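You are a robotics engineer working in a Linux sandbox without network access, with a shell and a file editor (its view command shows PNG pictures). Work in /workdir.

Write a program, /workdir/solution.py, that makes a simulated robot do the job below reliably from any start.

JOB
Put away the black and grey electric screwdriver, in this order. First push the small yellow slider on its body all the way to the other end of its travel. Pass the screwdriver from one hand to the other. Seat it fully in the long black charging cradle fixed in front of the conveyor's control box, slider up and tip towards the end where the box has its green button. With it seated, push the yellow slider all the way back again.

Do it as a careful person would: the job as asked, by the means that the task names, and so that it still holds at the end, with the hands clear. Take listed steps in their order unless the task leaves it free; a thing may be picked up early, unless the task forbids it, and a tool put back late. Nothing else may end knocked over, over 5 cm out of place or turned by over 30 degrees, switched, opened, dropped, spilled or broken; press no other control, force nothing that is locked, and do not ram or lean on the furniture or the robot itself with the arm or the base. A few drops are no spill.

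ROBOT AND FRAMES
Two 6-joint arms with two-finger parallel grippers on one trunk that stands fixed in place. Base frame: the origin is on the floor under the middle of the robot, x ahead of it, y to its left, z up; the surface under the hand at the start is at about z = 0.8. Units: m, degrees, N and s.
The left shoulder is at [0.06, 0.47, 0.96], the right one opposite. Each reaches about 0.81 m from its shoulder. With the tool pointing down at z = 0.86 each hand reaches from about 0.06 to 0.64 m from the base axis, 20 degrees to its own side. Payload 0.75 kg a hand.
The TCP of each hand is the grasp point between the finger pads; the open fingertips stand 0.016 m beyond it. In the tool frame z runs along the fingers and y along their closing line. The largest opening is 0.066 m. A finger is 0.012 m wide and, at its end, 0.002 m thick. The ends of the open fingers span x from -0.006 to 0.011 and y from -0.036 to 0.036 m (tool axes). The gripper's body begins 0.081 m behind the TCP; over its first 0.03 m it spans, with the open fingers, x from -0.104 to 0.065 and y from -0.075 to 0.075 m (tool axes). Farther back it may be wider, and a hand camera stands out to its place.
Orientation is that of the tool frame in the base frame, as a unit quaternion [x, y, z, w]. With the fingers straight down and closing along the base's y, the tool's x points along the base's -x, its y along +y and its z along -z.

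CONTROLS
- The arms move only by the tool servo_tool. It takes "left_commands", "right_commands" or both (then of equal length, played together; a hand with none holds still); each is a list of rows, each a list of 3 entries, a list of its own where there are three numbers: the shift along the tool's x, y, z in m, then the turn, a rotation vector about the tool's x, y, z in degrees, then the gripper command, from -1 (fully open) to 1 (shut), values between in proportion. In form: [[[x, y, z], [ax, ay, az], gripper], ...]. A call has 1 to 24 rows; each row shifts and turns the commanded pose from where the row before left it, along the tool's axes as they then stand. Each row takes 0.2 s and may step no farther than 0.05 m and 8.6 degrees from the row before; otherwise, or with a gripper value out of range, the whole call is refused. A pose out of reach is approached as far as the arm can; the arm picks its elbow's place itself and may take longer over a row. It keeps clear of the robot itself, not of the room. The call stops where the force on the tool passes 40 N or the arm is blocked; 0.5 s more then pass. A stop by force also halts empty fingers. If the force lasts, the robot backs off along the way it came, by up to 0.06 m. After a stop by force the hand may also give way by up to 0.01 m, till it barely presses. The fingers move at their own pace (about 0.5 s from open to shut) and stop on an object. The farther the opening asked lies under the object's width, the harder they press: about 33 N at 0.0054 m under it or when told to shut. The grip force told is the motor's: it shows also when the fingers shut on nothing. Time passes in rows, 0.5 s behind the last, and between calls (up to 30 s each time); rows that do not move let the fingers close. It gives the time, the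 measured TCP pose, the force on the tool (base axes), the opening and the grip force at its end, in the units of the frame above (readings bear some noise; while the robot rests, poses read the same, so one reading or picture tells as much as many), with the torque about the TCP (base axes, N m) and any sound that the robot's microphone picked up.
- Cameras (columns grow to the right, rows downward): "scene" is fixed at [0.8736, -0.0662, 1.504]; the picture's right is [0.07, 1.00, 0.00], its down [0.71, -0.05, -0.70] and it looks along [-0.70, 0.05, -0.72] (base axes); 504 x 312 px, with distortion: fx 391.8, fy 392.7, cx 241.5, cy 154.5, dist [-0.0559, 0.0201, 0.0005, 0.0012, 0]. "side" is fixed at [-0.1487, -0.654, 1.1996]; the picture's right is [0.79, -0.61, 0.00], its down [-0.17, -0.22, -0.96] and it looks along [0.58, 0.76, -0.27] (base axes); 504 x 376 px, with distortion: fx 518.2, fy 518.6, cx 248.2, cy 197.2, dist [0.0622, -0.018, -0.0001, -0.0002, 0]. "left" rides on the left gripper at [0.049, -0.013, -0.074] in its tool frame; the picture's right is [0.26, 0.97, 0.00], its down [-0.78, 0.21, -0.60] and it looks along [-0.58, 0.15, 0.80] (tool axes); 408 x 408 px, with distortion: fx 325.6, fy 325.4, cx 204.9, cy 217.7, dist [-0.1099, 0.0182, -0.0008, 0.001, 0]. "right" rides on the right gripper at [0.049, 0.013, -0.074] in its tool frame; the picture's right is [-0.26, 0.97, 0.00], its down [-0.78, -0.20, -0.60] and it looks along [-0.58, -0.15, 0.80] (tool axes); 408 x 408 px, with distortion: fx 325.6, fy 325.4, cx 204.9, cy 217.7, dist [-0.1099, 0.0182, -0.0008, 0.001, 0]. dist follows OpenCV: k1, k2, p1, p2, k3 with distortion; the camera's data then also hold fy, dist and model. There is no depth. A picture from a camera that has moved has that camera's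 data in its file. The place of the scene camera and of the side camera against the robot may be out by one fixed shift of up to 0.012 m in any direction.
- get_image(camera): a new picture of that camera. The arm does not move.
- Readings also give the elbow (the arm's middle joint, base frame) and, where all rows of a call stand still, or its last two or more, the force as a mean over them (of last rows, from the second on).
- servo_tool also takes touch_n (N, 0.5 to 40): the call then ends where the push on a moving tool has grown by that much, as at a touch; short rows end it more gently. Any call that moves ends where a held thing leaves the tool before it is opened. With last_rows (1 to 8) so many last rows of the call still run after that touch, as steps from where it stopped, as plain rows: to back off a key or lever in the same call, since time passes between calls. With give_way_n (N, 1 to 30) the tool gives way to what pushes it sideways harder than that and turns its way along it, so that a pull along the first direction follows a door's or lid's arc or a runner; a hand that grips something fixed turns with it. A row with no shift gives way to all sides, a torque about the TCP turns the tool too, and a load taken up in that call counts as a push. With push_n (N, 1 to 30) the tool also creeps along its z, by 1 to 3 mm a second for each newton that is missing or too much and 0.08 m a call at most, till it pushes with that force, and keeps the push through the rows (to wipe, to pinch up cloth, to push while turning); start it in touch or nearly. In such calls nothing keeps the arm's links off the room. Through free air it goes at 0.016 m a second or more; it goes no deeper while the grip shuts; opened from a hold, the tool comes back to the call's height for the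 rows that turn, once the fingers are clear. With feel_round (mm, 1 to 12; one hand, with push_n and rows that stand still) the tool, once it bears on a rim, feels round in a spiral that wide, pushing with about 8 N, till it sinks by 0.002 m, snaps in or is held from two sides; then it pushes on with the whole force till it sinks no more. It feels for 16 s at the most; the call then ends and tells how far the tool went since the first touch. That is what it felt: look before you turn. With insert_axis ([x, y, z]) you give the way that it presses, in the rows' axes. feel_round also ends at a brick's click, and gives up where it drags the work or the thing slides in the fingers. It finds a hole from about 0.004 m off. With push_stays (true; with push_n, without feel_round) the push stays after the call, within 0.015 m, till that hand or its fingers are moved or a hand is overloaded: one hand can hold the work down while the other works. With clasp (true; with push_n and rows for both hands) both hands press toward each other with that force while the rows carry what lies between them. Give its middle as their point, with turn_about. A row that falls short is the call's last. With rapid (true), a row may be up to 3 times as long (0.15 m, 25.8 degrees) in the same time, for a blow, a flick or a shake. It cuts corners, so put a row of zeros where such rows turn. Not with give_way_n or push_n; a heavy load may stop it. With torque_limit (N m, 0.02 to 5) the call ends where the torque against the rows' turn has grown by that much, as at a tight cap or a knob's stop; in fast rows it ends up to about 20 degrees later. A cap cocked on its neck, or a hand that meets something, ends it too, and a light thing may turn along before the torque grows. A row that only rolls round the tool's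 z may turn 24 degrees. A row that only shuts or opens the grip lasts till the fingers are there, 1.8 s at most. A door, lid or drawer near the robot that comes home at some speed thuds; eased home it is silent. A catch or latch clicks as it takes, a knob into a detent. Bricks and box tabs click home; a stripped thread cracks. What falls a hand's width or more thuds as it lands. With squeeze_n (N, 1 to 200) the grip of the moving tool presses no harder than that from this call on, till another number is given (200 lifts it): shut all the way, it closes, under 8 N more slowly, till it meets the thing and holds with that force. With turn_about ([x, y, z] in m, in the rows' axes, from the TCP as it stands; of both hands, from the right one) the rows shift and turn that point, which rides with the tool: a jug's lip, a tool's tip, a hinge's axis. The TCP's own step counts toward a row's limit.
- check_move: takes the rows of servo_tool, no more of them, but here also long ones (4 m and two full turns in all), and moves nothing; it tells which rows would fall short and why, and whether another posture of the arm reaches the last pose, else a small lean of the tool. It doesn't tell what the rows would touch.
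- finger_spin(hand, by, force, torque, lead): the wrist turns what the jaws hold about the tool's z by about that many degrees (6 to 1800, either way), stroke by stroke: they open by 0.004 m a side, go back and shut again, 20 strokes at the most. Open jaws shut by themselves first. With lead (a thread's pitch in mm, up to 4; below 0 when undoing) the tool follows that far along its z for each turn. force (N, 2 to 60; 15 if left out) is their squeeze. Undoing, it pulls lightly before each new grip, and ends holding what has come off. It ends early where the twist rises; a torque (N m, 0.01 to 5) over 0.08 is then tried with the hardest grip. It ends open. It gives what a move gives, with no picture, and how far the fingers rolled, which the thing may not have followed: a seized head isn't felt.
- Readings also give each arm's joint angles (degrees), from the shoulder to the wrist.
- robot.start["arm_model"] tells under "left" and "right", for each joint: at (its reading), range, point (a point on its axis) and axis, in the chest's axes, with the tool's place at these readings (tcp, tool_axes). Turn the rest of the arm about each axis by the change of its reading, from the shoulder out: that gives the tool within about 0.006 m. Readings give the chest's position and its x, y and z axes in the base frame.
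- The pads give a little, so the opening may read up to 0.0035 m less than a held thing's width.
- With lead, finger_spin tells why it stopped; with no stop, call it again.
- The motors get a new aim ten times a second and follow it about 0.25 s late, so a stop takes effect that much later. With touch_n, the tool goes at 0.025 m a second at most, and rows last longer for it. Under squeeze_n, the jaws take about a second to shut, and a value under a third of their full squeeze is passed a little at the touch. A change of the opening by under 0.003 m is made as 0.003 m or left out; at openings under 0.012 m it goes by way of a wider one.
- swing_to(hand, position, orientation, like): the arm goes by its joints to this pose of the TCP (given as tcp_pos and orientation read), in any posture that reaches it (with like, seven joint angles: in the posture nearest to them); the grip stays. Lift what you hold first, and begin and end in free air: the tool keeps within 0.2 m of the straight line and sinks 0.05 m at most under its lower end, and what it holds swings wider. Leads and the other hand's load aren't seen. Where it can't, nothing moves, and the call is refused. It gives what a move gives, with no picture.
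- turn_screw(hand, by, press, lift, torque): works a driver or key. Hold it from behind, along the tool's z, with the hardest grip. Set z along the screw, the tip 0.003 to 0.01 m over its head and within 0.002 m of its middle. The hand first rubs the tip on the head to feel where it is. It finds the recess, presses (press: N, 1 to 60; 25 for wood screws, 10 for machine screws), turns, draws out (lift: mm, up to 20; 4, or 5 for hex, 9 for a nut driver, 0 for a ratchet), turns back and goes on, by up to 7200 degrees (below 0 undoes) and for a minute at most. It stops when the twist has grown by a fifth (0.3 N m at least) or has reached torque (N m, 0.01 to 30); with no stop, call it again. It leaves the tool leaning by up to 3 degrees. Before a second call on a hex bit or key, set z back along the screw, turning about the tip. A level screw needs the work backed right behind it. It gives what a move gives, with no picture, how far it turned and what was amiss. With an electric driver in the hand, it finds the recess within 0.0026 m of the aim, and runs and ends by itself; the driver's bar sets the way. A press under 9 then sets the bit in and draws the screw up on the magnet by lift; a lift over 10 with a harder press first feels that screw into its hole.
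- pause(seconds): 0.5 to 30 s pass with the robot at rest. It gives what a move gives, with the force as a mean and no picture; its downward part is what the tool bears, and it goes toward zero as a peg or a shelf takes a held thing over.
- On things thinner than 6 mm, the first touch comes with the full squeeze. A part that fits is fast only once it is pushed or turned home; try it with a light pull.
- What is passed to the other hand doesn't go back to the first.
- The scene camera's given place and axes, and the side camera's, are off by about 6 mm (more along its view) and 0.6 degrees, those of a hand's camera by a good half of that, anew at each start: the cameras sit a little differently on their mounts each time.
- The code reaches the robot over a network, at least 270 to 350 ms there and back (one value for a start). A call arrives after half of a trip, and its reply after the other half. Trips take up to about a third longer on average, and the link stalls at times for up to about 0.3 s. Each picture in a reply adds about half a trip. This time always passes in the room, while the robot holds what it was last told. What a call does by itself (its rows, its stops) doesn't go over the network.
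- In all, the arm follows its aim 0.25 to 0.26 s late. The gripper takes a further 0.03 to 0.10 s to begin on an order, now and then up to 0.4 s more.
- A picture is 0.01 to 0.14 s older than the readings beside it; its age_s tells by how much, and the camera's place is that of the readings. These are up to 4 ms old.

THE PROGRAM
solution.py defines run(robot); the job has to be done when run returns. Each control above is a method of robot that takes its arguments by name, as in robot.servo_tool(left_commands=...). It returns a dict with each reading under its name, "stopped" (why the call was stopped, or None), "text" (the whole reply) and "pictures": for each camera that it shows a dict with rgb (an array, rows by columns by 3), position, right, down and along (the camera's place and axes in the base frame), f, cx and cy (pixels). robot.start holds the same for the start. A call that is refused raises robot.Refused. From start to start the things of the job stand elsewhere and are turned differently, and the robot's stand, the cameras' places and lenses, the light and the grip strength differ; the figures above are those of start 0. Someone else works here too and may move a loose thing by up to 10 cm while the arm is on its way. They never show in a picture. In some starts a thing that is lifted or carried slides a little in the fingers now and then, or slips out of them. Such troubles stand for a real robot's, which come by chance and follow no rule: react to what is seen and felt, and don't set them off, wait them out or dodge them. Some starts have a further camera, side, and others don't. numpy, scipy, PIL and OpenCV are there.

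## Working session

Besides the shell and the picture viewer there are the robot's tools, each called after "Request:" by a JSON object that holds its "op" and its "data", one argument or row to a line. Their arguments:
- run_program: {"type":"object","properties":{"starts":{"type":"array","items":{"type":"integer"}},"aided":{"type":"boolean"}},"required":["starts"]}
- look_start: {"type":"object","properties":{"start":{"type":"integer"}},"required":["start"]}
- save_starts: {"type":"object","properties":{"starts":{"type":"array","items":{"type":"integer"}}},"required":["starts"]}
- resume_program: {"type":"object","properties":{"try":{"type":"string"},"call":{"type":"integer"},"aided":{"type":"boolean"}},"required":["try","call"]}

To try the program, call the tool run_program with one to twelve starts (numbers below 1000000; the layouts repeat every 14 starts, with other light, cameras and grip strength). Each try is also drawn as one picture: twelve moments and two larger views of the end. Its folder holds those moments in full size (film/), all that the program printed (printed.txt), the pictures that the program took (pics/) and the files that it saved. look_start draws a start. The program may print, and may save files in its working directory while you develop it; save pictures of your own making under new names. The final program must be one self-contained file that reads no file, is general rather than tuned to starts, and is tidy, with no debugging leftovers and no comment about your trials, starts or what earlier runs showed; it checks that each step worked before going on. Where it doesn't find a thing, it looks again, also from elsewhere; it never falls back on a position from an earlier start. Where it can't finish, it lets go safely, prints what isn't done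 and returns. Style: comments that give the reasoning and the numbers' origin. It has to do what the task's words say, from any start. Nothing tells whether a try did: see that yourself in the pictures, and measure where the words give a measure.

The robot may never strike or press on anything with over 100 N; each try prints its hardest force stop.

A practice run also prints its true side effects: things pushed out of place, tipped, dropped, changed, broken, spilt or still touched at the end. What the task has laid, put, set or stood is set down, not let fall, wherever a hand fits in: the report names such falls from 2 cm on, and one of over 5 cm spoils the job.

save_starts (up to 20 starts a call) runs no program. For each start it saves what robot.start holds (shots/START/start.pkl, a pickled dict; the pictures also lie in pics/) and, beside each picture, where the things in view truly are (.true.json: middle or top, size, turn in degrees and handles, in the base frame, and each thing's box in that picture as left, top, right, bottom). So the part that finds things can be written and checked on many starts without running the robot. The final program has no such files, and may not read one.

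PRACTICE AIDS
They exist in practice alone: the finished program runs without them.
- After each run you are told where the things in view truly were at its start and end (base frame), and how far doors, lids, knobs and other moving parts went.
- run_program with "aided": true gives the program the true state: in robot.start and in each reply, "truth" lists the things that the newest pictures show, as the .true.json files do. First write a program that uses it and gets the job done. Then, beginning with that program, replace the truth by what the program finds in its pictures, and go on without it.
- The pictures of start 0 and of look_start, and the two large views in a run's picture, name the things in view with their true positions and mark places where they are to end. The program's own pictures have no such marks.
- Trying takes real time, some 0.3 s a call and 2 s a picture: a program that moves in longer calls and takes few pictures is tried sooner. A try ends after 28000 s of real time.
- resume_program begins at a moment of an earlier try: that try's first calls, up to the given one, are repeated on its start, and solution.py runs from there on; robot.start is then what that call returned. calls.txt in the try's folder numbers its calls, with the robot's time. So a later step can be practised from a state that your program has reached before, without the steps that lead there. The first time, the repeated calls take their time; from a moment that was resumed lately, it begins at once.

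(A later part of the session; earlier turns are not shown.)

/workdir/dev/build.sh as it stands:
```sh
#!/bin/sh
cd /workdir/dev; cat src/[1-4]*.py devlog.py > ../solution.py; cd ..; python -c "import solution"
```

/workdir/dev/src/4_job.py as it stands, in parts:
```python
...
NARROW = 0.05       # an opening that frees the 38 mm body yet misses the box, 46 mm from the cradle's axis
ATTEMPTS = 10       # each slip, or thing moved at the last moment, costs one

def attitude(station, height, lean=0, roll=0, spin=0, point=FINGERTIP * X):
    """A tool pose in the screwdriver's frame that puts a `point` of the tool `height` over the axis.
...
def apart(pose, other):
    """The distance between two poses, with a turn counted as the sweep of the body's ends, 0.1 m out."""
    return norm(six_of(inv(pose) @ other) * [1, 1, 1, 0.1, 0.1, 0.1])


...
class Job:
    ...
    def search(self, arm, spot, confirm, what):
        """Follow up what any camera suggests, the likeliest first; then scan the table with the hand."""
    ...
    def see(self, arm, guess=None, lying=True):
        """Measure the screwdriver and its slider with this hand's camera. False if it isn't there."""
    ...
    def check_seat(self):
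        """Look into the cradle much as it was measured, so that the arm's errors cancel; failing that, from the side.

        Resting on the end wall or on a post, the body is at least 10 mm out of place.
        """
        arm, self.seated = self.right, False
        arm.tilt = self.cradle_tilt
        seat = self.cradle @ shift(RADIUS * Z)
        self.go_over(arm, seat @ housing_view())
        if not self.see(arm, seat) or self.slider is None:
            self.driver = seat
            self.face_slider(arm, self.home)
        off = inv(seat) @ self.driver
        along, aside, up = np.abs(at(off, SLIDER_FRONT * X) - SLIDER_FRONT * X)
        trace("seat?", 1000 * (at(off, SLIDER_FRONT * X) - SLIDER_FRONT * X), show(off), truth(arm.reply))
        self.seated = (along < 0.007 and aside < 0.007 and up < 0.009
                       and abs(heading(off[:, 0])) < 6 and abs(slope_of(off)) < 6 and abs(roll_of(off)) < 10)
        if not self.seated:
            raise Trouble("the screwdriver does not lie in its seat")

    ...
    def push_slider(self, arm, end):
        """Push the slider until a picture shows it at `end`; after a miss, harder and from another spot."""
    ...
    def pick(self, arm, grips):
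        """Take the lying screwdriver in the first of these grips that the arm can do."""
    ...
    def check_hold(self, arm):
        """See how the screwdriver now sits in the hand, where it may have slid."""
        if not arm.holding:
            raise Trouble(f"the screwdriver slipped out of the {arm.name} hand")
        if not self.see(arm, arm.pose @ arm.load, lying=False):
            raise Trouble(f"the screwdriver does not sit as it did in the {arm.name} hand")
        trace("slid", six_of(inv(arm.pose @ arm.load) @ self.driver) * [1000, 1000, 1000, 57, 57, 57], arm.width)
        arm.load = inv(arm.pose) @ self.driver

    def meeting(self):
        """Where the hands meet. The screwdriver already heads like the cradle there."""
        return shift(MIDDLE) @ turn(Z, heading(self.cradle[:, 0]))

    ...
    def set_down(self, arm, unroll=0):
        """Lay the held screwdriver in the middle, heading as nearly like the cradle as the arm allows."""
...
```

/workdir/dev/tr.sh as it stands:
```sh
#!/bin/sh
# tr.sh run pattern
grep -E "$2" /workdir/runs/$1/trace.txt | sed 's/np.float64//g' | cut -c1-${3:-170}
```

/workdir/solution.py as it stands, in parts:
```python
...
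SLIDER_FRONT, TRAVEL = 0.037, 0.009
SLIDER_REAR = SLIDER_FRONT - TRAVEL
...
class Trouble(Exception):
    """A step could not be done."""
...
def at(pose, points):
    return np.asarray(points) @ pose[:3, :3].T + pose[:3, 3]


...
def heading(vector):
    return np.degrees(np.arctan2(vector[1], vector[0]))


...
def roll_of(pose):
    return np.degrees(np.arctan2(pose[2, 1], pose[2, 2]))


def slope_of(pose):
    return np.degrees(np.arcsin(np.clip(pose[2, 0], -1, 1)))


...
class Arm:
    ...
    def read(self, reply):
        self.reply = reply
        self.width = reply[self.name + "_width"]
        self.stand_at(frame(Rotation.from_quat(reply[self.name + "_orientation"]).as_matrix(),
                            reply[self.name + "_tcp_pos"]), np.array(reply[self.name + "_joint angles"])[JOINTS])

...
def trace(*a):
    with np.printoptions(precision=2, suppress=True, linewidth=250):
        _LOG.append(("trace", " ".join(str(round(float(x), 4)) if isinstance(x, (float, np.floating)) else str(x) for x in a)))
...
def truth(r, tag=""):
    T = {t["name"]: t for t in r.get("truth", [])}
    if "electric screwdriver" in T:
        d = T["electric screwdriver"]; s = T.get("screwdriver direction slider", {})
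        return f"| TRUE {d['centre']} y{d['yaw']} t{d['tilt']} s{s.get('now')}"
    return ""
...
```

```bash
cd /workdir/dev; python - <<'EOF'
p='src/4_job.py'; s=open(p).read()
s=s.replace('''        """See how the screwdriver now sits in the hand, where it may have slid."""''','''        """See how the screwdriver now sits in the hand. The grips allow for a slide of 12 mm or 7 degrees."""''')
s=s.replace('''        if not self.see(arm, arm.pose @ arm.load, lying=False):
''','''        if not self.see(arm, arm.pose @ arm.load, lying=False) or apart(arm.pose @ arm.load, self.driver) > 0.012:
''')
s=s.replace('''        Resting on the end wall or on a post, the body is at least 10 mm out of place.
''','''        Resting on the end wall or on a post, the body is at least 10 mm out of place. Against the black
        plate the housing looks slimmer than it is, and so about 4 mm lower.
''')
s=s.replace('np.abs(at(off, SLIDER_FRONT * X) - SLIDER_FRONT * X)','np.abs(at(off, SLIDER_FRONT * X) - [SLIDER_FRONT, 0, -0.004])')
s=s.replace('''        along, aside, up = np.abs(''','''        miss = np.abs(''').replace("- [SLIDER_FRONT, 0, -0.004])\n","- [SLIDER_FRONT, 0, -0.004]).max()\n")
s=s.replace('''(along < 0.007 and aside < 0.007 and up < 0.009
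                       and abs(heading(off[:, 0])) < 6 and abs(slope_of(off)) < 6 and abs(roll_of(off)) < 10)''','''miss < 0.007 and abs(heading(off[:, 0])) < 6 and abs(slope_of(off)) < 6 and abs(roll_of(off)) < 10''')
s=s.replace("ATTEMPTS = 10 ","ATTEMPTS = 20 ")
open(p,'w').write(s)
EOF
cat > exp3.txt <<'EOF'

_work = Job.work
def work(self):
    if not hasattr(self, "done_setup"):
        self.done_setup = True
        rng = np.random.default_rng(int(1e4 * sum(self.robot.start["left_tcp_pos"])) + SEED)
        self.search(self.right, spot_cradle, self.see_cradle, "cradle")
        self.home = SLIDER_FRONT
        self.push_slider(self.left, SLIDER_REAR); self.pushed = True
        sign, n, passed = rng.choice([-1, 1]), rng.choice([2, 3]), rng.choice([False, True])
        arm = self.left
        for k in range(n):
            if k == 0: self.pick(arm, [attitude(-0.005, 0.009, lean, 0, spin) for lean in (0, 20, -20, 40, -40) for spin in (0, 180)]); self.set_down(arm); self.driver = self.meeting()
            self.pick(arm, [attitude(-0.005, 0.009, lean, -22 * sign, spin) for lean in (0, 20, -20, 40, -40) for spin in (0, 180)])
            self.set_down(arm, -44 * sign); self.driver = self.meeting()
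        self.passed = passed
        print("SCENARIO", sign, n, passed, truth(arm.reply)); trace("SCENARIO", sign, n, passed, truth(arm.reply))
        raise Trouble("setup done")
    _work(self)
Job.work = work
SEED = 0
EOF
./build.sh; cat exp3.txt >> ../solution.py
```

```text
(no output)
```

Request:
{"op": "run_program", "data": {
  "starts": [1,3,7,12,13],
  "aided": true
}}

```text
start 1: the program ran to its end; ended at 1558 s after 1003 calls; force stops 0; side effects: none; picture: runs/018_start1/film.png
truly, at the start (base frame, m): screwdriver direction slider middle [0.407, 0.184, 0.841], slid to 0.0 (shut 0.0, open 0.009); electric screwdriver middle [0.423, 0.151, 0.819], turned -65.0 degrees; charging cradle top [0.517, -0.1, 0.812], turned -90.0 degrees; screwdriver bit middle [0.371, 0.264, 0.819], turned to 0.0 degrees (shut 0.0, open 360.0); screwdriver chuck middle [0.381, 0.24, 0.819], slid to -0.0 (shut 0.0, open 0.003); green start button middle [0.588, -0.098, 0.866], slid to -0.0 (shut 0.0, open 0.004); red stop button middle [0.588, -0.145, 0.866], slid to -0.0 (shut 0.0, open 0.004); belt direction switch middle [0.588, -0.197, 0.87], turned to 45.0 degrees (shut -45.0, open 45.0); pan head screw middle [0.603, 0.121, 0.807], turned 9.0 degrees; pan head screw middle [0.595, 0.109, 0.807], turned -62.0 degrees; pan head screw middle [0.591, 0.097, 0.807], turned 137.0 degrees; belt speed dial middle [0.588, -0.252, 0.87], turned to 0.0 degrees (shut -135.0, open 135.0); steel screw dish middle [0.605, 0.101, 0.809], turned -90.0 degrees; pan head screw middle [0.602, 0.095, 0.807], turned 19.0 degrees; pan head screw middle [0.616, 0.109, 0.807], turned -68.0 degrees; pan head screw middle [0.615, 0.097, 0.807], turned 142.0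 degrees
truly, at the end (base frame, m): screwdriver direction slider middle [0.34, 0.017, 0.841], slid to 0.009 (shut 0.0, open 0.009); electric screwdriver middle [0.366, 0.006, 0.819], turned -23.0 degrees; charging cradle top [0.517, -0.1, 0.812], turned -90.0 degrees; belt speed dial middle [0.588, -0.252, 0.87], turned to 0.0 degrees (shut -135.0, open 135.0); emergency stop button middle [0.615, -0.313, 0.884], slid to 0.0 (shut 0.0, open 0.006); contact block slider middle [0.536, -0.56, 0.845], slid to 0.045 (shut 0.0, open 0.045); lid middle [0.628, -0.46, 0.943], turned -90.0 degrees; screwdriver bit middle [0.252, 0.056, 0.819], turned to -0.0 degrees (shut 0.0, open 360.0); belt direction switch middle [0.588, -0.197, 0.87], turned to 45.0 degrees (shut -45.0, open 45.0); screwdriver chuck middle [0.275, 0.046, 0.819], slid to -0.0 (shut 0.0, open 0.003); detergent bottle middle [0.628, -0.46, 0.874], turned -90.0 degrees; red stop button middle [0.588, -0.145, 0.866], slid to -0.0 (shut 0.0, open 0.004); main switch middle [0.642, -0.24, 0.87], turned to 90.0 degrees (shut 0.0, open 90.0); green start button middle [0.588, -0.098, 0.866], slid to -0.0 (shut 0.0, open 0.004); pan head screw middle [0.603, 0.121, 0.807], turned 9.0 degrees; yellow code scanner middle [0.535, 0.66, 0.813], turned -90.0 degrees
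truly, parts that move: screwdriver direction slider slides from 0 (shut) to 9 (open) mm: 0 at the start, 0 to 9 on the way, 9 at the end; screwdriver bit turns from 0 (shut) to 360 (open) degrees: 0 at the start, 0 to 0 on the way, -0 at the end; screwdriver chuck slides from 0 (shut) to 3 (open) mm: -0 at the start, -0 to -0 on the way, -0 at the end; green start button slides from 0 (shut) to 4 (open) mm: -0 at the start, -0 to -0 on the way, -0 at the end; red stop button slides from 0 (shut) to 4 (open) mm: -0 at the start, -0 to -0 on the way, -0 at the end; belt direction switch turns from -45 (shut) to 45 (open) degrees: 45 at the start, 45 to 45 on the way, 45 at the end; belt speed dial turns from -135 (shut) to 135 (open) degrees: 0 at the start, 0 to 0 on the way, 0 at the end; scan button slides from 0 (shut) to 2 (open) mm: -0 at the start, -0 to -0 on the way, -0 at the end
SCENARIO -1 2 False | TRUE [0.365, -0.011, 0.819] y-84.0 t99 s0.009
Starting over from where things are: setup done
Laying the screwdriver out anew: the slider does not face up
Starting over from where things are: the screwdriver is no longer where it was
Laying the screwdriver out anew: the slider does not face up
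Starting over from where things are: the screwdriver could not be kept in sight
Starting over from where things are: the screwdriver could not be kept in sight
Starting over from where things are: the screwdriver could not be kept in sight
Starting over from where things are: the screwdriver could not be kept in sight
Starting over from where things are: the screwdriver could not be kept in sight
Starting over from where things are: the screwdriver could not be kept in sight
Starting over from where things are: the screwdriver could not be kept in sight
Starting over from where things are: the screwdriver could not be kept in sight
Starting over from where things are: the screwdriver could not be kept in sight
Starting over from where things are: the screwdriver could not be kept in sight
Starting over from where things are: the screwdriver could not be kept in sight
Starting over from where things are: the screwdriver could not be kept in sight
Starting over from where things are: the screwdriver could not be kept in sight
Starting over from where things are: the screwdriver could not be kept in sight
Laying the screwdriver out anew: the slider does not face up
Starting over from where things are: the screwdriver is no longer where it was
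Laying the screwdriver out anew: the slider does not face up
Laying the screwdriver out anew: the slider does not face up
Not done: pass the screwdriver to the other hand; seat it in the cradle; push the slider back

start 3: the program ran to its end; ended at 324 s after 162 calls; force stops 0; side effects: none; picture: runs/018_start3/film.png
truly, at the start (base frame, m): screwdriver direction slider middle [0.326, 0.14, 0.841], slid to 0.0 (shut 0.0, open 0.009); electric screwdriver middle [0.354, 0.117, 0.819], turned -39.0 degrees; charging cradle top [0.517, -0.1, 0.812], turned -90.0 degrees; screwdriver chuck middle [0.277, 0.179, 0.819], slid to -0.0 (shut 0.0, open 0.003); green start button middle [0.588, -0.098, 0.866], slid to -0.0 (shut 0.0, open 0.004); screwdriver bit middle [0.257, 0.195, 0.819], turned to 0.0 degrees (shut 0.0, open 360.0); red stop button middle [0.588, -0.145, 0.866], slid to -0.0 (shut 0.0, open 0.004); belt direction switch middle [0.588, -0.197, 0.87], turned to 45.0 degrees (shut -45.0, open 45.0); pan head screw middle [0.594, 0.201, 0.807], turned -62.0 degrees; pan head screw middle [0.603, 0.214, 0.807], turned 9.0 degrees; steel screw dish middle [0.605, 0.193, 0.809], turned -90.0 degrees; pan head screw middle [0.616, 0.201, 0.807], turned -68.0 degrees; belt speed dial middle [0.588, -0.252, 0.87], turned to 0.0 degrees (shut -135.0, open 135.0); main switch middle [0.642, -0.24, 0.87], turned to 90.0 degrees (shut 0.0, open 90.0); emergency stop button middle [0.615, -0.313, 0.884], slid to 0.0 (shut 0.0, open 0.006); small white edge block middle [0.761, 0.277, 0.809], turned -90.0 degrees
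truly, at the end (base frame, m): screwdriver direction slider middle [0.518, -0.064, 0.853], slid to 0.0001 (shut 0.0, open 0.009); electric screwdriver middle [0.518, -0.101, 0.831], turned -90.0 degrees; charging cradle top [0.517, -0.1, 0.812], turned -90.0 degrees; belt speed dial middle [0.588, -0.252, 0.87], turned to 0.0 degrees (shut -135.0, open 135.0); emergency stop button middle [0.615, -0.313, 0.884], slid to 0.0 (shut 0.0, open 0.006); contact block slider middle [0.536, -0.56, 0.845], slid to 0.045 (shut 0.0, open 0.045); lid middle [0.628, -0.46, 0.943], turned -90.0 degrees; belt direction switch middle [0.588, -0.197, 0.87], turned to 45.0 degrees (shut -45.0, open 45.0); detergent bottle middle [0.628, -0.46, 0.874], turned -90.0 degrees; red stop button middle [0.588, -0.145, 0.866], slid to -0.0 (shut 0.0, open 0.004); main switch middle [0.642, -0.24, 0.87], turned to 90.0 degrees (shut 0.0, open 90.0); black test lead middle [0.539, -0.644, 0.866]; steel screw dish middle [0.605, 0.193, 0.809], turned -90.0 degrees; green start button middle [0.588, -0.098, 0.866], slid to -0.0 (shut 0.0, open 0.004); yellow code scanner middle [0.535, 0.66, 0.813], turned -90.0 degrees; scan button middle [0.535, 0.672, 0.826], slid to -0.0 (shut 0.0, open 0.002)
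truly, parts that move: screwdriver direction slider slides from 0 (shut) to 9 (open) mm: 0 at the start, 0 to 9 on the way, 0.1 at the end; screwdriver chuck slides from 0 (shut) to 3 (open) mm: -0 at the start, -0 to -0 on the way, -0 at the end; green start button slides from 0 (shut) to 4 (open) mm: -0 at the start, -0 to -0 on the way, -0 at the end; screwdriver bit turns from 0 (shut) to 360 (open) degrees: 0 at the start, 0 to 0 on the way, -0 at the end; red stop button slides from 0 (shut) to 4 (open) mm: -0 at the start, -0 to -0 on the way, -0 at the end; belt direction switch turns from -45 (shut) to 45 (open) degrees: 45 at the start, 45 to 45 on the way, 45 at the end; belt speed dial turns from -135 (shut) to 135 (open) degrees: 0 at the start, 0 to 0 on the way, 0 at the end; main switch turns from 0 (shut) to 90 (open) degrees: 90 at the start, 90 to 90 on the way, 90 at the end
SCENARIO 1 3 True | TRUE [0.341, -0.021, 0.819] y-64.0 t63 s0.009
Starting over from where things are: setup done
Laying the screwdriver out anew: the slider does not face up
Done.

start 7: the program ran to its end; ended at 302 s after 158 calls; force stops 0; side effects: none; picture: runs/018_start7/film.png
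truly, at the start (base frame, m): screwdriver direction slider middle [0.294, -0.026, 0.841], slid to 0.0 (shut 0.0, open 0.009); electric screwdriver middle [0.289, -0.063, 0.819], turned -97.0 degrees; charging cradle top [0.517, -0.15, 0.812], turned -90.0 degrees; screwdriver bit middle [0.304, 0.061, 0.819], turned to -0.0 degrees (shut 0.0, open 360.0); screwdriver chuck middle [0.301, 0.035, 0.819], slid to -0.0 (shut 0.0, open 0.003); pan head screw middle [0.535, -0.019, 0.807], turned 137.0 degrees; pan head screw middle [0.538, -0.007, 0.807], turned -62.0 degrees; pan head screw middle [0.547, 0.005, 0.807], turned 9.0 degrees; belt direction switch middle [0.588, -0.247, 0.87], turned to 45.0 degrees (shut -45.0, open 45.0); red stop button middle [0.588, -0.195, 0.866], slid to -0.0 (shut 0.0, open 0.004); pan head screw middle [0.549, -0.008, 0.807], turned 155.0 degrees; pan head screw middle [0.546, -0.021, 0.807], turned 19.0 degrees; steel screw dish middle [0.549, -0.015, 0.809], turned -90.0 degrees; green start button middle [0.588, -0.148, 0.866], slid to -0.0 (shut 0.0, open 0.004); pan head screw middle [0.56, -0.007, 0.807], turned -68.0 degrees; pan head screw middle [0.559, -0.019, 0.807], turned 142.0 degrees
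truly, at the end (base frame, m): screwdriver direction slider middle [0.516, -0.116, 0.853], slid to 0.0 (shut 0.0, open 0.009); electric screwdriver middle [0.516, -0.153, 0.831], turned -90.0 degrees; charging cradle top [0.517, -0.15, 0.812], turned -90.0 degrees; belt speed dial middle [0.588, -0.302, 0.87], turned to 0.0 degrees (shut -135.0, open 135.0); emergency stop button middle [0.615, -0.363, 0.884], slid to 0.0 (shut 0.0, open 0.006); belt direction switch middle [0.588, -0.247, 0.87], turned to 45.0 degrees (shut -45.0, open 45.0); red stop button middle [0.588, -0.195, 0.866], slid to -0.0 (shut 0.0, open 0.004); lid middle [0.628, -0.51, 0.943], turned -90.0 degrees; main switch middle [0.642, -0.29, 0.87], turned to 90.0 degrees (shut 0.0, open 90.0); contact block slider middle [0.536, -0.61, 0.845], slid to 0.045 (shut 0.0, open 0.045); green start button middle [0.588, -0.148, 0.866], slid to -0.0 (shut 0.0, open 0.004); detergent bottle middle [0.628, -0.51, 0.874], turned -90.0 degrees; screwdriver chuck middle [0.516, -0.054, 0.831], slid to -0.0 (shut 0.0, open 0.003); black test lead middle [0.539, -0.694, 0.866]; screwdriver bit middle [0.516, -0.028, 0.831], turned to -0.0 degrees (shut 0.0, open 360.0)
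truly, parts that move: screwdriver direction slider slides from 0 (shut) to 9 (open) mm: 0 at the start, 0 to 9 on the way, 0 at the end; screwdriver bit turns from 0 (shut) to 360 (open) degrees: -0 at the start, -0 to -0 on the way, -0 at the end; screwdriver chuck slides from 0 (shut) to 3 (open) mm: -0 at the start, -0 to -0 on the way, -0 at the end; belt direction switch turns from -45 (shut) to 45 (open) degrees: 45 at the start, 45 to 45 on the way, 45 at the end; red stop button slides from 0 (shut) to 4 (open) mm: -0 at the start, -0 to -0 on the way, -0 at the end; green start button slides from 0 (shut) to 4 (open) mm: -0 at the start, -0 to -0 on the way, -0 at the end; belt speed dial turns from -135 (shut) to 135 (open) degrees: 0 at the start, 0 to 0 on the way, 0 at the end; emergency stop button slides from 0 (shut) to 6 (open) mm: 0 at the start, 0 to 0 on the way, 0 at the end
Starting over from where things are: stopped in row 6 (left hand): the held thing left the tool; the commanded pose is now the measured one
Laying the screwdriver out anew: the slider does not face up
Done.

start 12: the program ran to its end; ended at 301 s after 155 calls; force stops 0; side effects: none; picture: runs/018_start12/film.png
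truly, at the start (base frame, m): screwdriver direction slider middle [0.375, 0.064, 0.841], slid to 0.0 (shut 0.0, open 0.009); electric screwdriver middle [0.368, 0.028, 0.819], turned -102.0 degrees; charging cradle top [0.517, -0.05, 0.812], turned -90.0 degrees; screwdriver bit middle [0.394, 0.15, 0.819], turned to 0.0 degrees (shut 0.0, open 360.0); screwdriver chuck middle [0.389, 0.125, 0.819], slid to -0.0 (shut 0.0, open 0.003); belt direction switch middle [0.588, -0.147, 0.87], turned to 45.0 degrees (shut -45.0, open 45.0); red stop button middle [0.588, -0.095, 0.866], slid to -0.0 (shut 0.0, open 0.004); green start button middle [0.588, -0.048, 0.866], slid to -0.0 (shut 0.0, open 0.004); belt speed dial middle [0.588, -0.202, 0.87], turned to 0.0 degrees (shut -135.0, open 135.0); pan head screw middle [0.494, 0.081, 0.807], turned 137.0 degrees; pan head screw middle [0.497, 0.093, 0.807], turned -62.0 degrees; pan head screw middle [0.508, 0.092, 0.807], turned 155.0 degrees; steel screw dish middle [0.508, 0.085, 0.809], turned -90.0 degrees; pan head screw middle [0.518, 0.081, 0.807], turned 142.0 degrees; pan head screw middle [0.529, 0.08, 0.807], turned 111.0 degrees; emergency stop button middle [0.615, -0.263, 0.884], slid to 0.0 (shut 0.0, open 0.006)
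truly, at the end (base frame, m): screwdriver direction slider middle [0.518, -0.016, 0.853], slid to 0.0001 (shut 0.0, open 0.009); electric screwdriver middle [0.518, -0.053, 0.831], turned -90.0 degrees; charging cradle top [0.517, -0.05, 0.812], turned -90.0 degrees; contact block slider middle [0.536, -0.51, 0.845], slid to 0.045 (shut 0.0, open 0.045); lid middle [0.628, -0.41, 0.943], turned -90.0 degrees; emergency stop button middle [0.615, -0.263, 0.884], slid to 0.0 (shut 0.0, open 0.006); belt speed dial middle [0.588, -0.202, 0.87], turned to 0.0 degrees (shut -135.0, open 135.0); detergent bottle middle [0.628, -0.41, 0.874], turned -90.0 degrees; black test lead middle [0.539, -0.594, 0.866]; belt direction switch middle [0.588, -0.147, 0.87], turned to 45.0 degrees (shut -45.0, open 45.0); pan head screw middle [0.497, 0.093, 0.807], turned -62.0 degrees; pan head screw middle [0.508, 0.092, 0.807], turned 155.0 degrees; pan head screw middle [0.494, 0.081, 0.807], turned 137.0 degrees; steel screw dish middle [0.508, 0.085, 0.809], turned -90.0 degrees; test supply switch middle [0.48, -0.695, 0.884], turned to -45.0 degrees (shut -45.0, open 45.0); screwdriver bit middle [0.518, 0.071, 0.831], turned to 0.0 degrees (shut 0.0, open 360.0)
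truly, parts that move: screwdriver direction slider slides from 0 (shut) to 9 (open) mm: 0 at the start, 0 to 9 on the way, 0.1 at the end; screwdriver bit turns from 0 (shut) to 360 (open) degrees: 0 at the start, 0 to 0 on the way, 0 at the end; screwdriver chuck slides from 0 (shut) to 3 (open) mm: -0 at the start, -0 to -0 on the way, -0 at the end; belt direction switch turns from -45 (shut) to 45 (open) degrees: 45 at the start, 45 to 45 on the way, 45 at the end; red stop button slides from 0 (shut) to 4 (open) mm: -0 at the start, -0 to -0 on the way, -0 at the end; green start button slides from 0 (shut) to 4 (open) mm: -0 at the start, -0 to -0 on the way, -0 at the end; belt speed dial turns from -135 (shut) to 135 (open) degrees: 0 at the start, 0 to 0 on the way, 0 at the end; emergency stop button slides from 0 (shut) to 6 (open) mm: 0 at the start, 0 to 0 on the way, 0 at the end
SCENARIO 1 2 True | TRUE [0.345, -0.002, 0.819] y-90.0 t63 s0.009
Starting over from where things are: setup done
Laying the screwdriver out anew: the slider does not face up
Done.

start 13: the program ran to its end; ended at 291 s after 149 calls; force stops 1, the hardest at 40 N; side effects: none; picture: runs/018_start13/film.png
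truly, at the start (base frame, m): screwdriver direction slider middle [0.416, 0.013, 0.841], slid to 0.0 (shut 0.0, open 0.009); electric screwdriver middle [0.43, -0.021, 0.819], turned -68.0 degrees; charging cradle top [0.567, -0.15, 0.812], turned -90.0 degrees; screwdriver bit middle [0.383, 0.094, 0.819], turned to 0.0 degrees (shut 0.0, open 360.0); screwdriver chuck middle [0.392, 0.07, 0.819], slid to -0.0 (shut 0.0, open 0.003); red stop button middle [0.638, -0.195, 0.866], slid to -0.0 (shut 0.0, open 0.004); belt direction switch middle [0.638, -0.247, 0.87], turned to 45.0 degrees (shut -45.0, open 45.0); green start button middle [0.638, -0.148, 0.866], slid to -0.0 (shut 0.0, open 0.004); belt speed dial middle [0.638, -0.302, 0.87], turned to 0.0 degrees (shut -135.0, open 135.0); emergency stop button middle [0.665, -0.363, 0.884], slid to 0.0 (shut 0.0, open 0.006); main switch middle [0.692, -0.29, 0.87], turned to 90.0 degrees (shut 0.0, open 90.0); steel screw dish middle [0.655, -0.05, 0.809], turned -90.0 degrees
truly, at the end (base frame, m): screwdriver direction slider middle [0.568, -0.117, 0.853], slid to -0.0 (shut 0.0, open 0.009); electric screwdriver middle [0.569, -0.154, 0.831], turned -90.0 degrees; charging cradle top [0.567, -0.15, 0.812], turned -90.0 degrees; belt speed dial middle [0.638, -0.302, 0.87], turned to 0.0 degrees (shut -135.0, open 135.0); belt direction switch middle [0.638, -0.247, 0.87], turned to 45.0 degrees (shut -45.0, open 45.0); emergency stop button middle [0.665, -0.363, 0.884], slid to 0.0 (shut 0.0, open 0.006); red stop button middle [0.638, -0.195, 0.866], slid to -0.0 (shut 0.0, open 0.004); lid middle [0.678, -0.51, 0.943], turned -90.0 degrees; contact block slider middle [0.586, -0.61, 0.845],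 slid to 0.045 (shut 0.0, open 0.045); green start button middle [0.638, -0.148, 0.866], slid to -0.0 (shut 0.0, open 0.004); main switch middle [0.692, -0.29, 0.87], turned to 90.0 degrees (shut 0.0, open 90.0); yellow code scanner middle [0.585, 0.61, 0.813], turned -90.0 degrees; scan button middle [0.585, 0.622, 0.826], slid to -0.0 (shut 0.0, open 0.002); detergent bottle middle [0.678, -0.51, 0.874], turned -90.0 degrees; screwdriver chuck middle [0.569, -0.055, 0.831], slid to -0.0 (shut 0.0, open 0.003)
truly, parts that move: screwdriver direction slider slides from 0 (shut) to 9 (open) mm: 0 at the start, 0 to 9 on the way, -0 at the end; screwdriver bit turns from 0 (shut) to 360 (open) degrees: 0 at the start, 0 to 0 on the way, 0 at the end; screwdriver chuck slides from 0 (shut) to 3 (open) mm: -0 at the start, -0 to -0 on the way, -0 at the end; red stop button slides from 0 (shut) to 4 (open) mm: -0 at the start, -0 to -0 on the way, -0 at the end; belt direction switch turns from -45 (shut) to 45 (open) degrees: 45 at the start, 45 to 45 on the way, 45 at the end; green start button slides from 0 (shut) to 4 (open) mm: -0 at the start, -0 to -0 on the way, -0 at the end; belt speed dial turns from -135 (shut) to 135 (open) degrees: 0 at the start, 0 to 0 on the way, 0 at the end; emergency stop button slides from 0 (shut) to 6 (open) mm: 0 at the start, 0 to 0 on the way, 0 at the end
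Starting over from where things are: stopped in row 4 (left hand): the force on the tool passed its limit at 40 N (the readings are from after the stop); the commanded pose is now the measured one
Laying the screwdriver out anew: the slider does not face up
Done.
```

```bash
cd /workdir/dev; ./tr.sh 018_start1 'see |TROU|AWK|SCEN|width' 175 | sed -n '17,75p' | sed 's/tip \[[^]]*\]//'; ./tr.sh 018_start13 'STOP|TROU' 120;  ./tr.sh 018_start7 'STOP|width' 120
```

```text
73 SCENARIO -1 2 False | TRUE [0.365, -0.011, 0.819] y-84.0 t99 s0.009
73 TROUBLE setup done | TRUE [0.365, -0.011, 0.819] y-84.0 t99 s0.009
81 see left OK 0.65 89 slider None (368.5 -9.6 809.7 h92.4 s-0.5 r0.0)  | TRUE [0.365, -0.011, 0.819] y-84.0 t99 sNone
83 see left FAIL 0.43 69 slider None (363.8 -8.4 806.8 h92.6 s-1.0 r-0.0)  | TRUE [0.365, -0.011, 0.819] y-84.0 t99 s0.009
90 see left OK 0.65 89 slider None (368.0 -9.9 809.7 h92.3 s-0.2 r0.0)  | TRUE [0.365, -0.011, 0.819] y-84.0 t99 s0.009
92 see left FAIL 0.43 69 slider None (363.7 -8.5 806.8 h92.9 s-1.2 r0.0)  | TRUE [0.365, -0.011, 0.819] y-84.0 t99 s0.009
99 see left OK 0.63 86 slider None (367.9 -9.9 809.6 h92.4 s-0.2 r0.0)  | TRUE [0.365, -0.011, 0.819] y-84.0 t99 s0.009
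101 see left OK 0.54 87 slider 0.028 (363.2 -8.6 806.3 h92.2 s-1.3 r-98.8)  | TRUE [0.365, -0.011, 0.819] y-84.0 t99 s0.009
101 AWKWARD the slider does not face up | TRUE [0.365, -0.011, 0.819] y-84.0 t99 s0.009
103 see left OK 0.62 111 slider None (371.2 -7.2 814.6 h92.4 s2.1 r-98.8)  | TRUE [0.365, -0.011, 0.819] y-84.0 t99 s0.009
105 see left FAIL 0.46 86 slider None (369.8 5.9 818.1 h91.6 s-2.9 r0.0)  | TRUE [0.365, -0.011, 0.819] y-84.0 t99 s0.009
105 TROUBLE the screwdriver is no longer where it was | TRUE [0.365, -0.011, 0.819] y-84.0 t99 s0.009
112 see left OK 0.87 111 slider None (368.9 -1.5 824.4 h93.8 s5.9 r-0.2)  | TRUE [0.365, -0.011, 0.819] y-84.0 t99 s0.009
115 see left OK 0.64 96 slider None (366.4 -4.7 807.4 h91.9 s1.5 r-0.1)  | TRUE [0.365, -0.011, 0.819] y-84.0 t99 s0.009
115 AWKWARD the slider does not face up | TRUE [0.365, -0.011, 0.819] y-84.0 t99 s0.009
117 see left OK 0.96 132 slider None (366.0 -3.9 813.6 h91.6 s2.5 r167.3)  | TRUE [0.365, -0.011, 0.819] y-84.0 t99 s0.009
119 see left OK 0.96 137 slider None (366.3 -3.7 813.2 h91.6 s2.3 r167.3)  | TRUE [0.365, -0.011, 0.819] y-84.0 t99 s0.009
121 width 0.0409
122 see left OK 0.94 117 slider None (364.4 -4.2 812.7 h91.6 s1.5 r167.3)  | TRUE [0.363, -0.011, 0.819] y-84.0 t99 s0.009
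135 see left FAIL 0.49 27 slider None (729.8 -603.5 815.8 h146.8 s4.0 r-0.1)  | TRUE [0.367, -0.005, 0.819] y-85.0 t99 s0.009
138 see left OK 0.65 91 slider None (371.7 -0.3 808.4 h90.9 s0.5 r-0.0)  | TRUE [0.367, -0.005, 0.819] y-85.0 t99 sNone
140 see left FAIL 0.49 75 slider None (365.5 0.7 807.2 h91.4 s1.4 r-0.0)  | TRUE [0.367, -0.005, 0.819] y-85.0 t99 s0.009
147 see left OK 0.64 92 slider None (370.7 0.6 809.0 h91.2 s0.6 r-0.0)  | TRUE [0.367, -0.005, 0.819] y-85.0 t99 s0.009
149 see left FAIL 0.51 79 slider None (365.6 0.8 807.5 h91.4 s1.7 r-0.0)  | TRUE [0.367, -0.005, 0.819] y-85.0 t99 s0.009
156 see left OK 0.66 95 slider None (370.5 0.7 808.7 h91.2 s0.6 r-0.0)  | TRUE [0.367, -0.005, 0.819] y-85.0 t99 s0.009
158 see left FAIL 0.47 75 slider None (365.6 0.7 807.1 h91.4 s1.2 r-0.0)  | TRUE [0.367, -0.005, 0.819] y-85.0 t99 s0.009
165 see left OK 0.65 94 slider None (370.6 0.7 808.6 h91.2 s0.6 r-0.0)  | TRUE [0.367, -0.005, 0.819] y-85.0 t99 s0.009
167 see left FAIL 0.48 74 slider None (365.8 0.7 807.3 h91.4 s1.6 r-0.0)  | TRUE [0.367, -0.005, 0.819] y-85.0 t99 s0.009
174 see left OK 0.63 90 slider None (370.7 0.5 808.9 h91.1 s0.6 r-0.0)  | TRUE [0.367, -0.005, 0.819] y-85.0 t99 s0.009
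176 see left FAIL 0.44 68 slider None (365.4 0.3 806.1 h91.4 s0.7 r-0.0)  | TRUE [0.367, -0.005, 0.819] y-85.0 t99 s0.009
183 see left OK 0.66 94 slider None (370.6 0.7 808.9 h91.2 s0.6 r-0.0)  | TRUE [0.367, -0.005, 0.819] y-85.0 t99 s0.009
185 see left FAIL 0.44 70 slider None (365.9 0.7 807.5 h91.4 s1.5 r-0.0)  | TRUE [0.367, -0.005, 0.819] y-85.0 t99 s0.009
185 TROUBLE the screwdriver could not be kept in sight | TRUE [0.367, -0.005, 0.819] y-85.0 t99 s0.009
192 see left OK 0.65 93 slider None (370.6 0.6 808.9 h91.2 s0.6 r-0.0)  | TRUE [0.367, -0.005, 0.819] y-85.0 t99 s0.009
194 see left FAIL 0.46 73 slider None (365.6 0.4 806.8 h91.4 s1.2 r-0.0)  | TRUE [0.367, -0.005, 0.819] y-85.0 t99 s0.009
201 see left OK 0.65 93 slider None (370.6 0.8 808.9 h91.1 s0.6 r-0.0)  | TRUE [0.367, -0.005, 0.819] y-85.0 t99 s0.009
203 see left FAIL 0.46 72 slider None (365.7 0.7 806.9 h91.4 s1.1 r-0.0)  | TRUE [0.367, -0.005, 0.819] y-85.0 t99 s0.009
210 see left OK 0.65 94 slider None (370.6 0.6 808.9 h91.2 s0.6 r-0.0)  | TRUE [0.367, -0.005, 0.819] y-85.0 t99 s0.009
212 see left FAIL 0.47 74 slider None (365.6 0.8 807.4 h91.4 s1.3 r-0.0)  | TRUE [0.367, -0.005, 0.819] y-85.0 t99 s0.009
219 see left OK 0.64 92 slider None (370.6 0.7 808.9 h91.2 s0.6 r-0.0)  | TRUE [0.367, -0.005, 0.819] y-85.0 t99 s0.009
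221 see left FAIL 0.43 66 slider None (365.4 0.1 805.8 h91.4 s0.5 r-0.0)  | TRUE [0.367, -0.005, 0.819] y-85.0 t99 s0.009
228 see left OK 0.65 94 slider None (370.6 0.5 808.7 h91.1 s0.6 r-0.0)  | TRUE [0.367, -0.005, 0.819] y-85.0 t99 s0.009
230 see left FAIL 0.47 74 slider None (365.6 0.6 806.9 h91.4 s1.2 r-0.0)  | TRUE [0.367, -0.005, 0.819] y-85.0 t99 s0.009
237 see left OK 0.65 93 slider None (370.6 0.9 808.9 h91.2 s0.6 r-0.0)  | TRUE [0.367, -0.005, 0.819] y-85.0 t99 s0.009
239 see left FAIL 0.47 74 slider None (365.7 0.6 807.7 h91.4 s1.6 r-0.0)  | TRUE [0.367, -0.005, 0.819] y-85.0 t99 s0.009
239 TROUBLE the screwdriver could not be kept in sight | TRUE [0.367, -0.005, 0.819] y-85.0 t99 s0.009
246 see left OK 0.62 88 slider None (370.8 0.7 808.8 h91.1 s0.5 r-0.0)  | TRUE [0.367, -0.005, 0.819] y-85.0 t99 s0.009
248 see left FAIL 0.42 64 slider None (365.9 0.8 807.7 h91.3 s1.8 r-0.0)  | TRUE [0.367, -0.005, 0.819] y-85.0 t99 s0.009
255 see left OK 0.66 95 slider None (370.6 0.6 809.1 h91.2 s0.7 r-0.0)  | TRUE [0.367, -0.005, 0.819] y-85.0 t99 s0.009
257 see left FAIL 0.43 68 slider None (365.6 0.4 806.7 h91.4 s0.9 r-0.0)  | TRUE [0.367, -0.005, 0.819] y-85.0 t99 s0.009
264 see left OK 0.66 95 slider None (370.7 0.8 808.8 h91.2 s0.6 r-0.0)  | TRUE [0.367, -0.005, 0.819] y-85.0 t99 s0.009
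266 see left FAIL 0.45 69 slider None (365.5 0.0 806.0 h91.4 s0.5 r-0.0)  | TRUE [0.367, -0.005, 0.819] y-85.0 t99 s0.009
273 see left OK 0.66 95 slider None (370.6 0.9 808.8 h91.2 s0.6 r-0.0)  | TRUE [0.367, -0.005, 0.819] y-85.0 t99 s0.009
275 see left FAIL 0.46 71 slider None (365.7 0.6 807.6 h91.4 s1.6 r-0.0)  | TRUE [0.367, -0.005, 0.819] y-85.0 t99 s0.009
282 see left OK 0.65 93 slider None (370.6 0.6 809.1 h91.2 s0.6 r-0.0)  | TRUE [0.367, -0.005, 0.819] y-85.0 t99 s0.009
284 see left FAIL 0.44 69 slider None (365.4 0.5 806.6 h91.4 s1.0 r-0.0)  | TRUE [0.367, -0.005, 0.819] y-85.0 t99 s0.009
291 see left OK 0.65 94 slider None (370.5 0.7 808.9 h91.2 s0.6 r-0.0)  | TRUE [0.367, -0.005, 0.819] y-85.0 t99 s0.009
293 see left FAIL 0.47 73 slider None (365.5 0.5 806.7 h91.4 s1.1 r-0.0)  | TRUE [0.367, -0.005, 0.819] y-85.0 t99 s0.009
293 TROUBLE the screwdriver could not be kept in sight | TRUE [0.367, -0.005, 0.819] y-85.0 t99 s0.009
63 STOPPED stopped in row 4 (left hand): the force on the tool passed its limit at 40 N (the readings are from after the
63 TROUBLE stopped in row 4 (left hand): the force on the tool passed its limit at 40 N (the readings are from after the
40 width 0.0372
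54 width 0.0372
70 width 0.0376
72 STOPPED stopped in row 6 (left hand): the held thing left the tool; the commanded pose is now the measured one
90 width 0.0374
113 width 0.0371
127 width 0.0371
```

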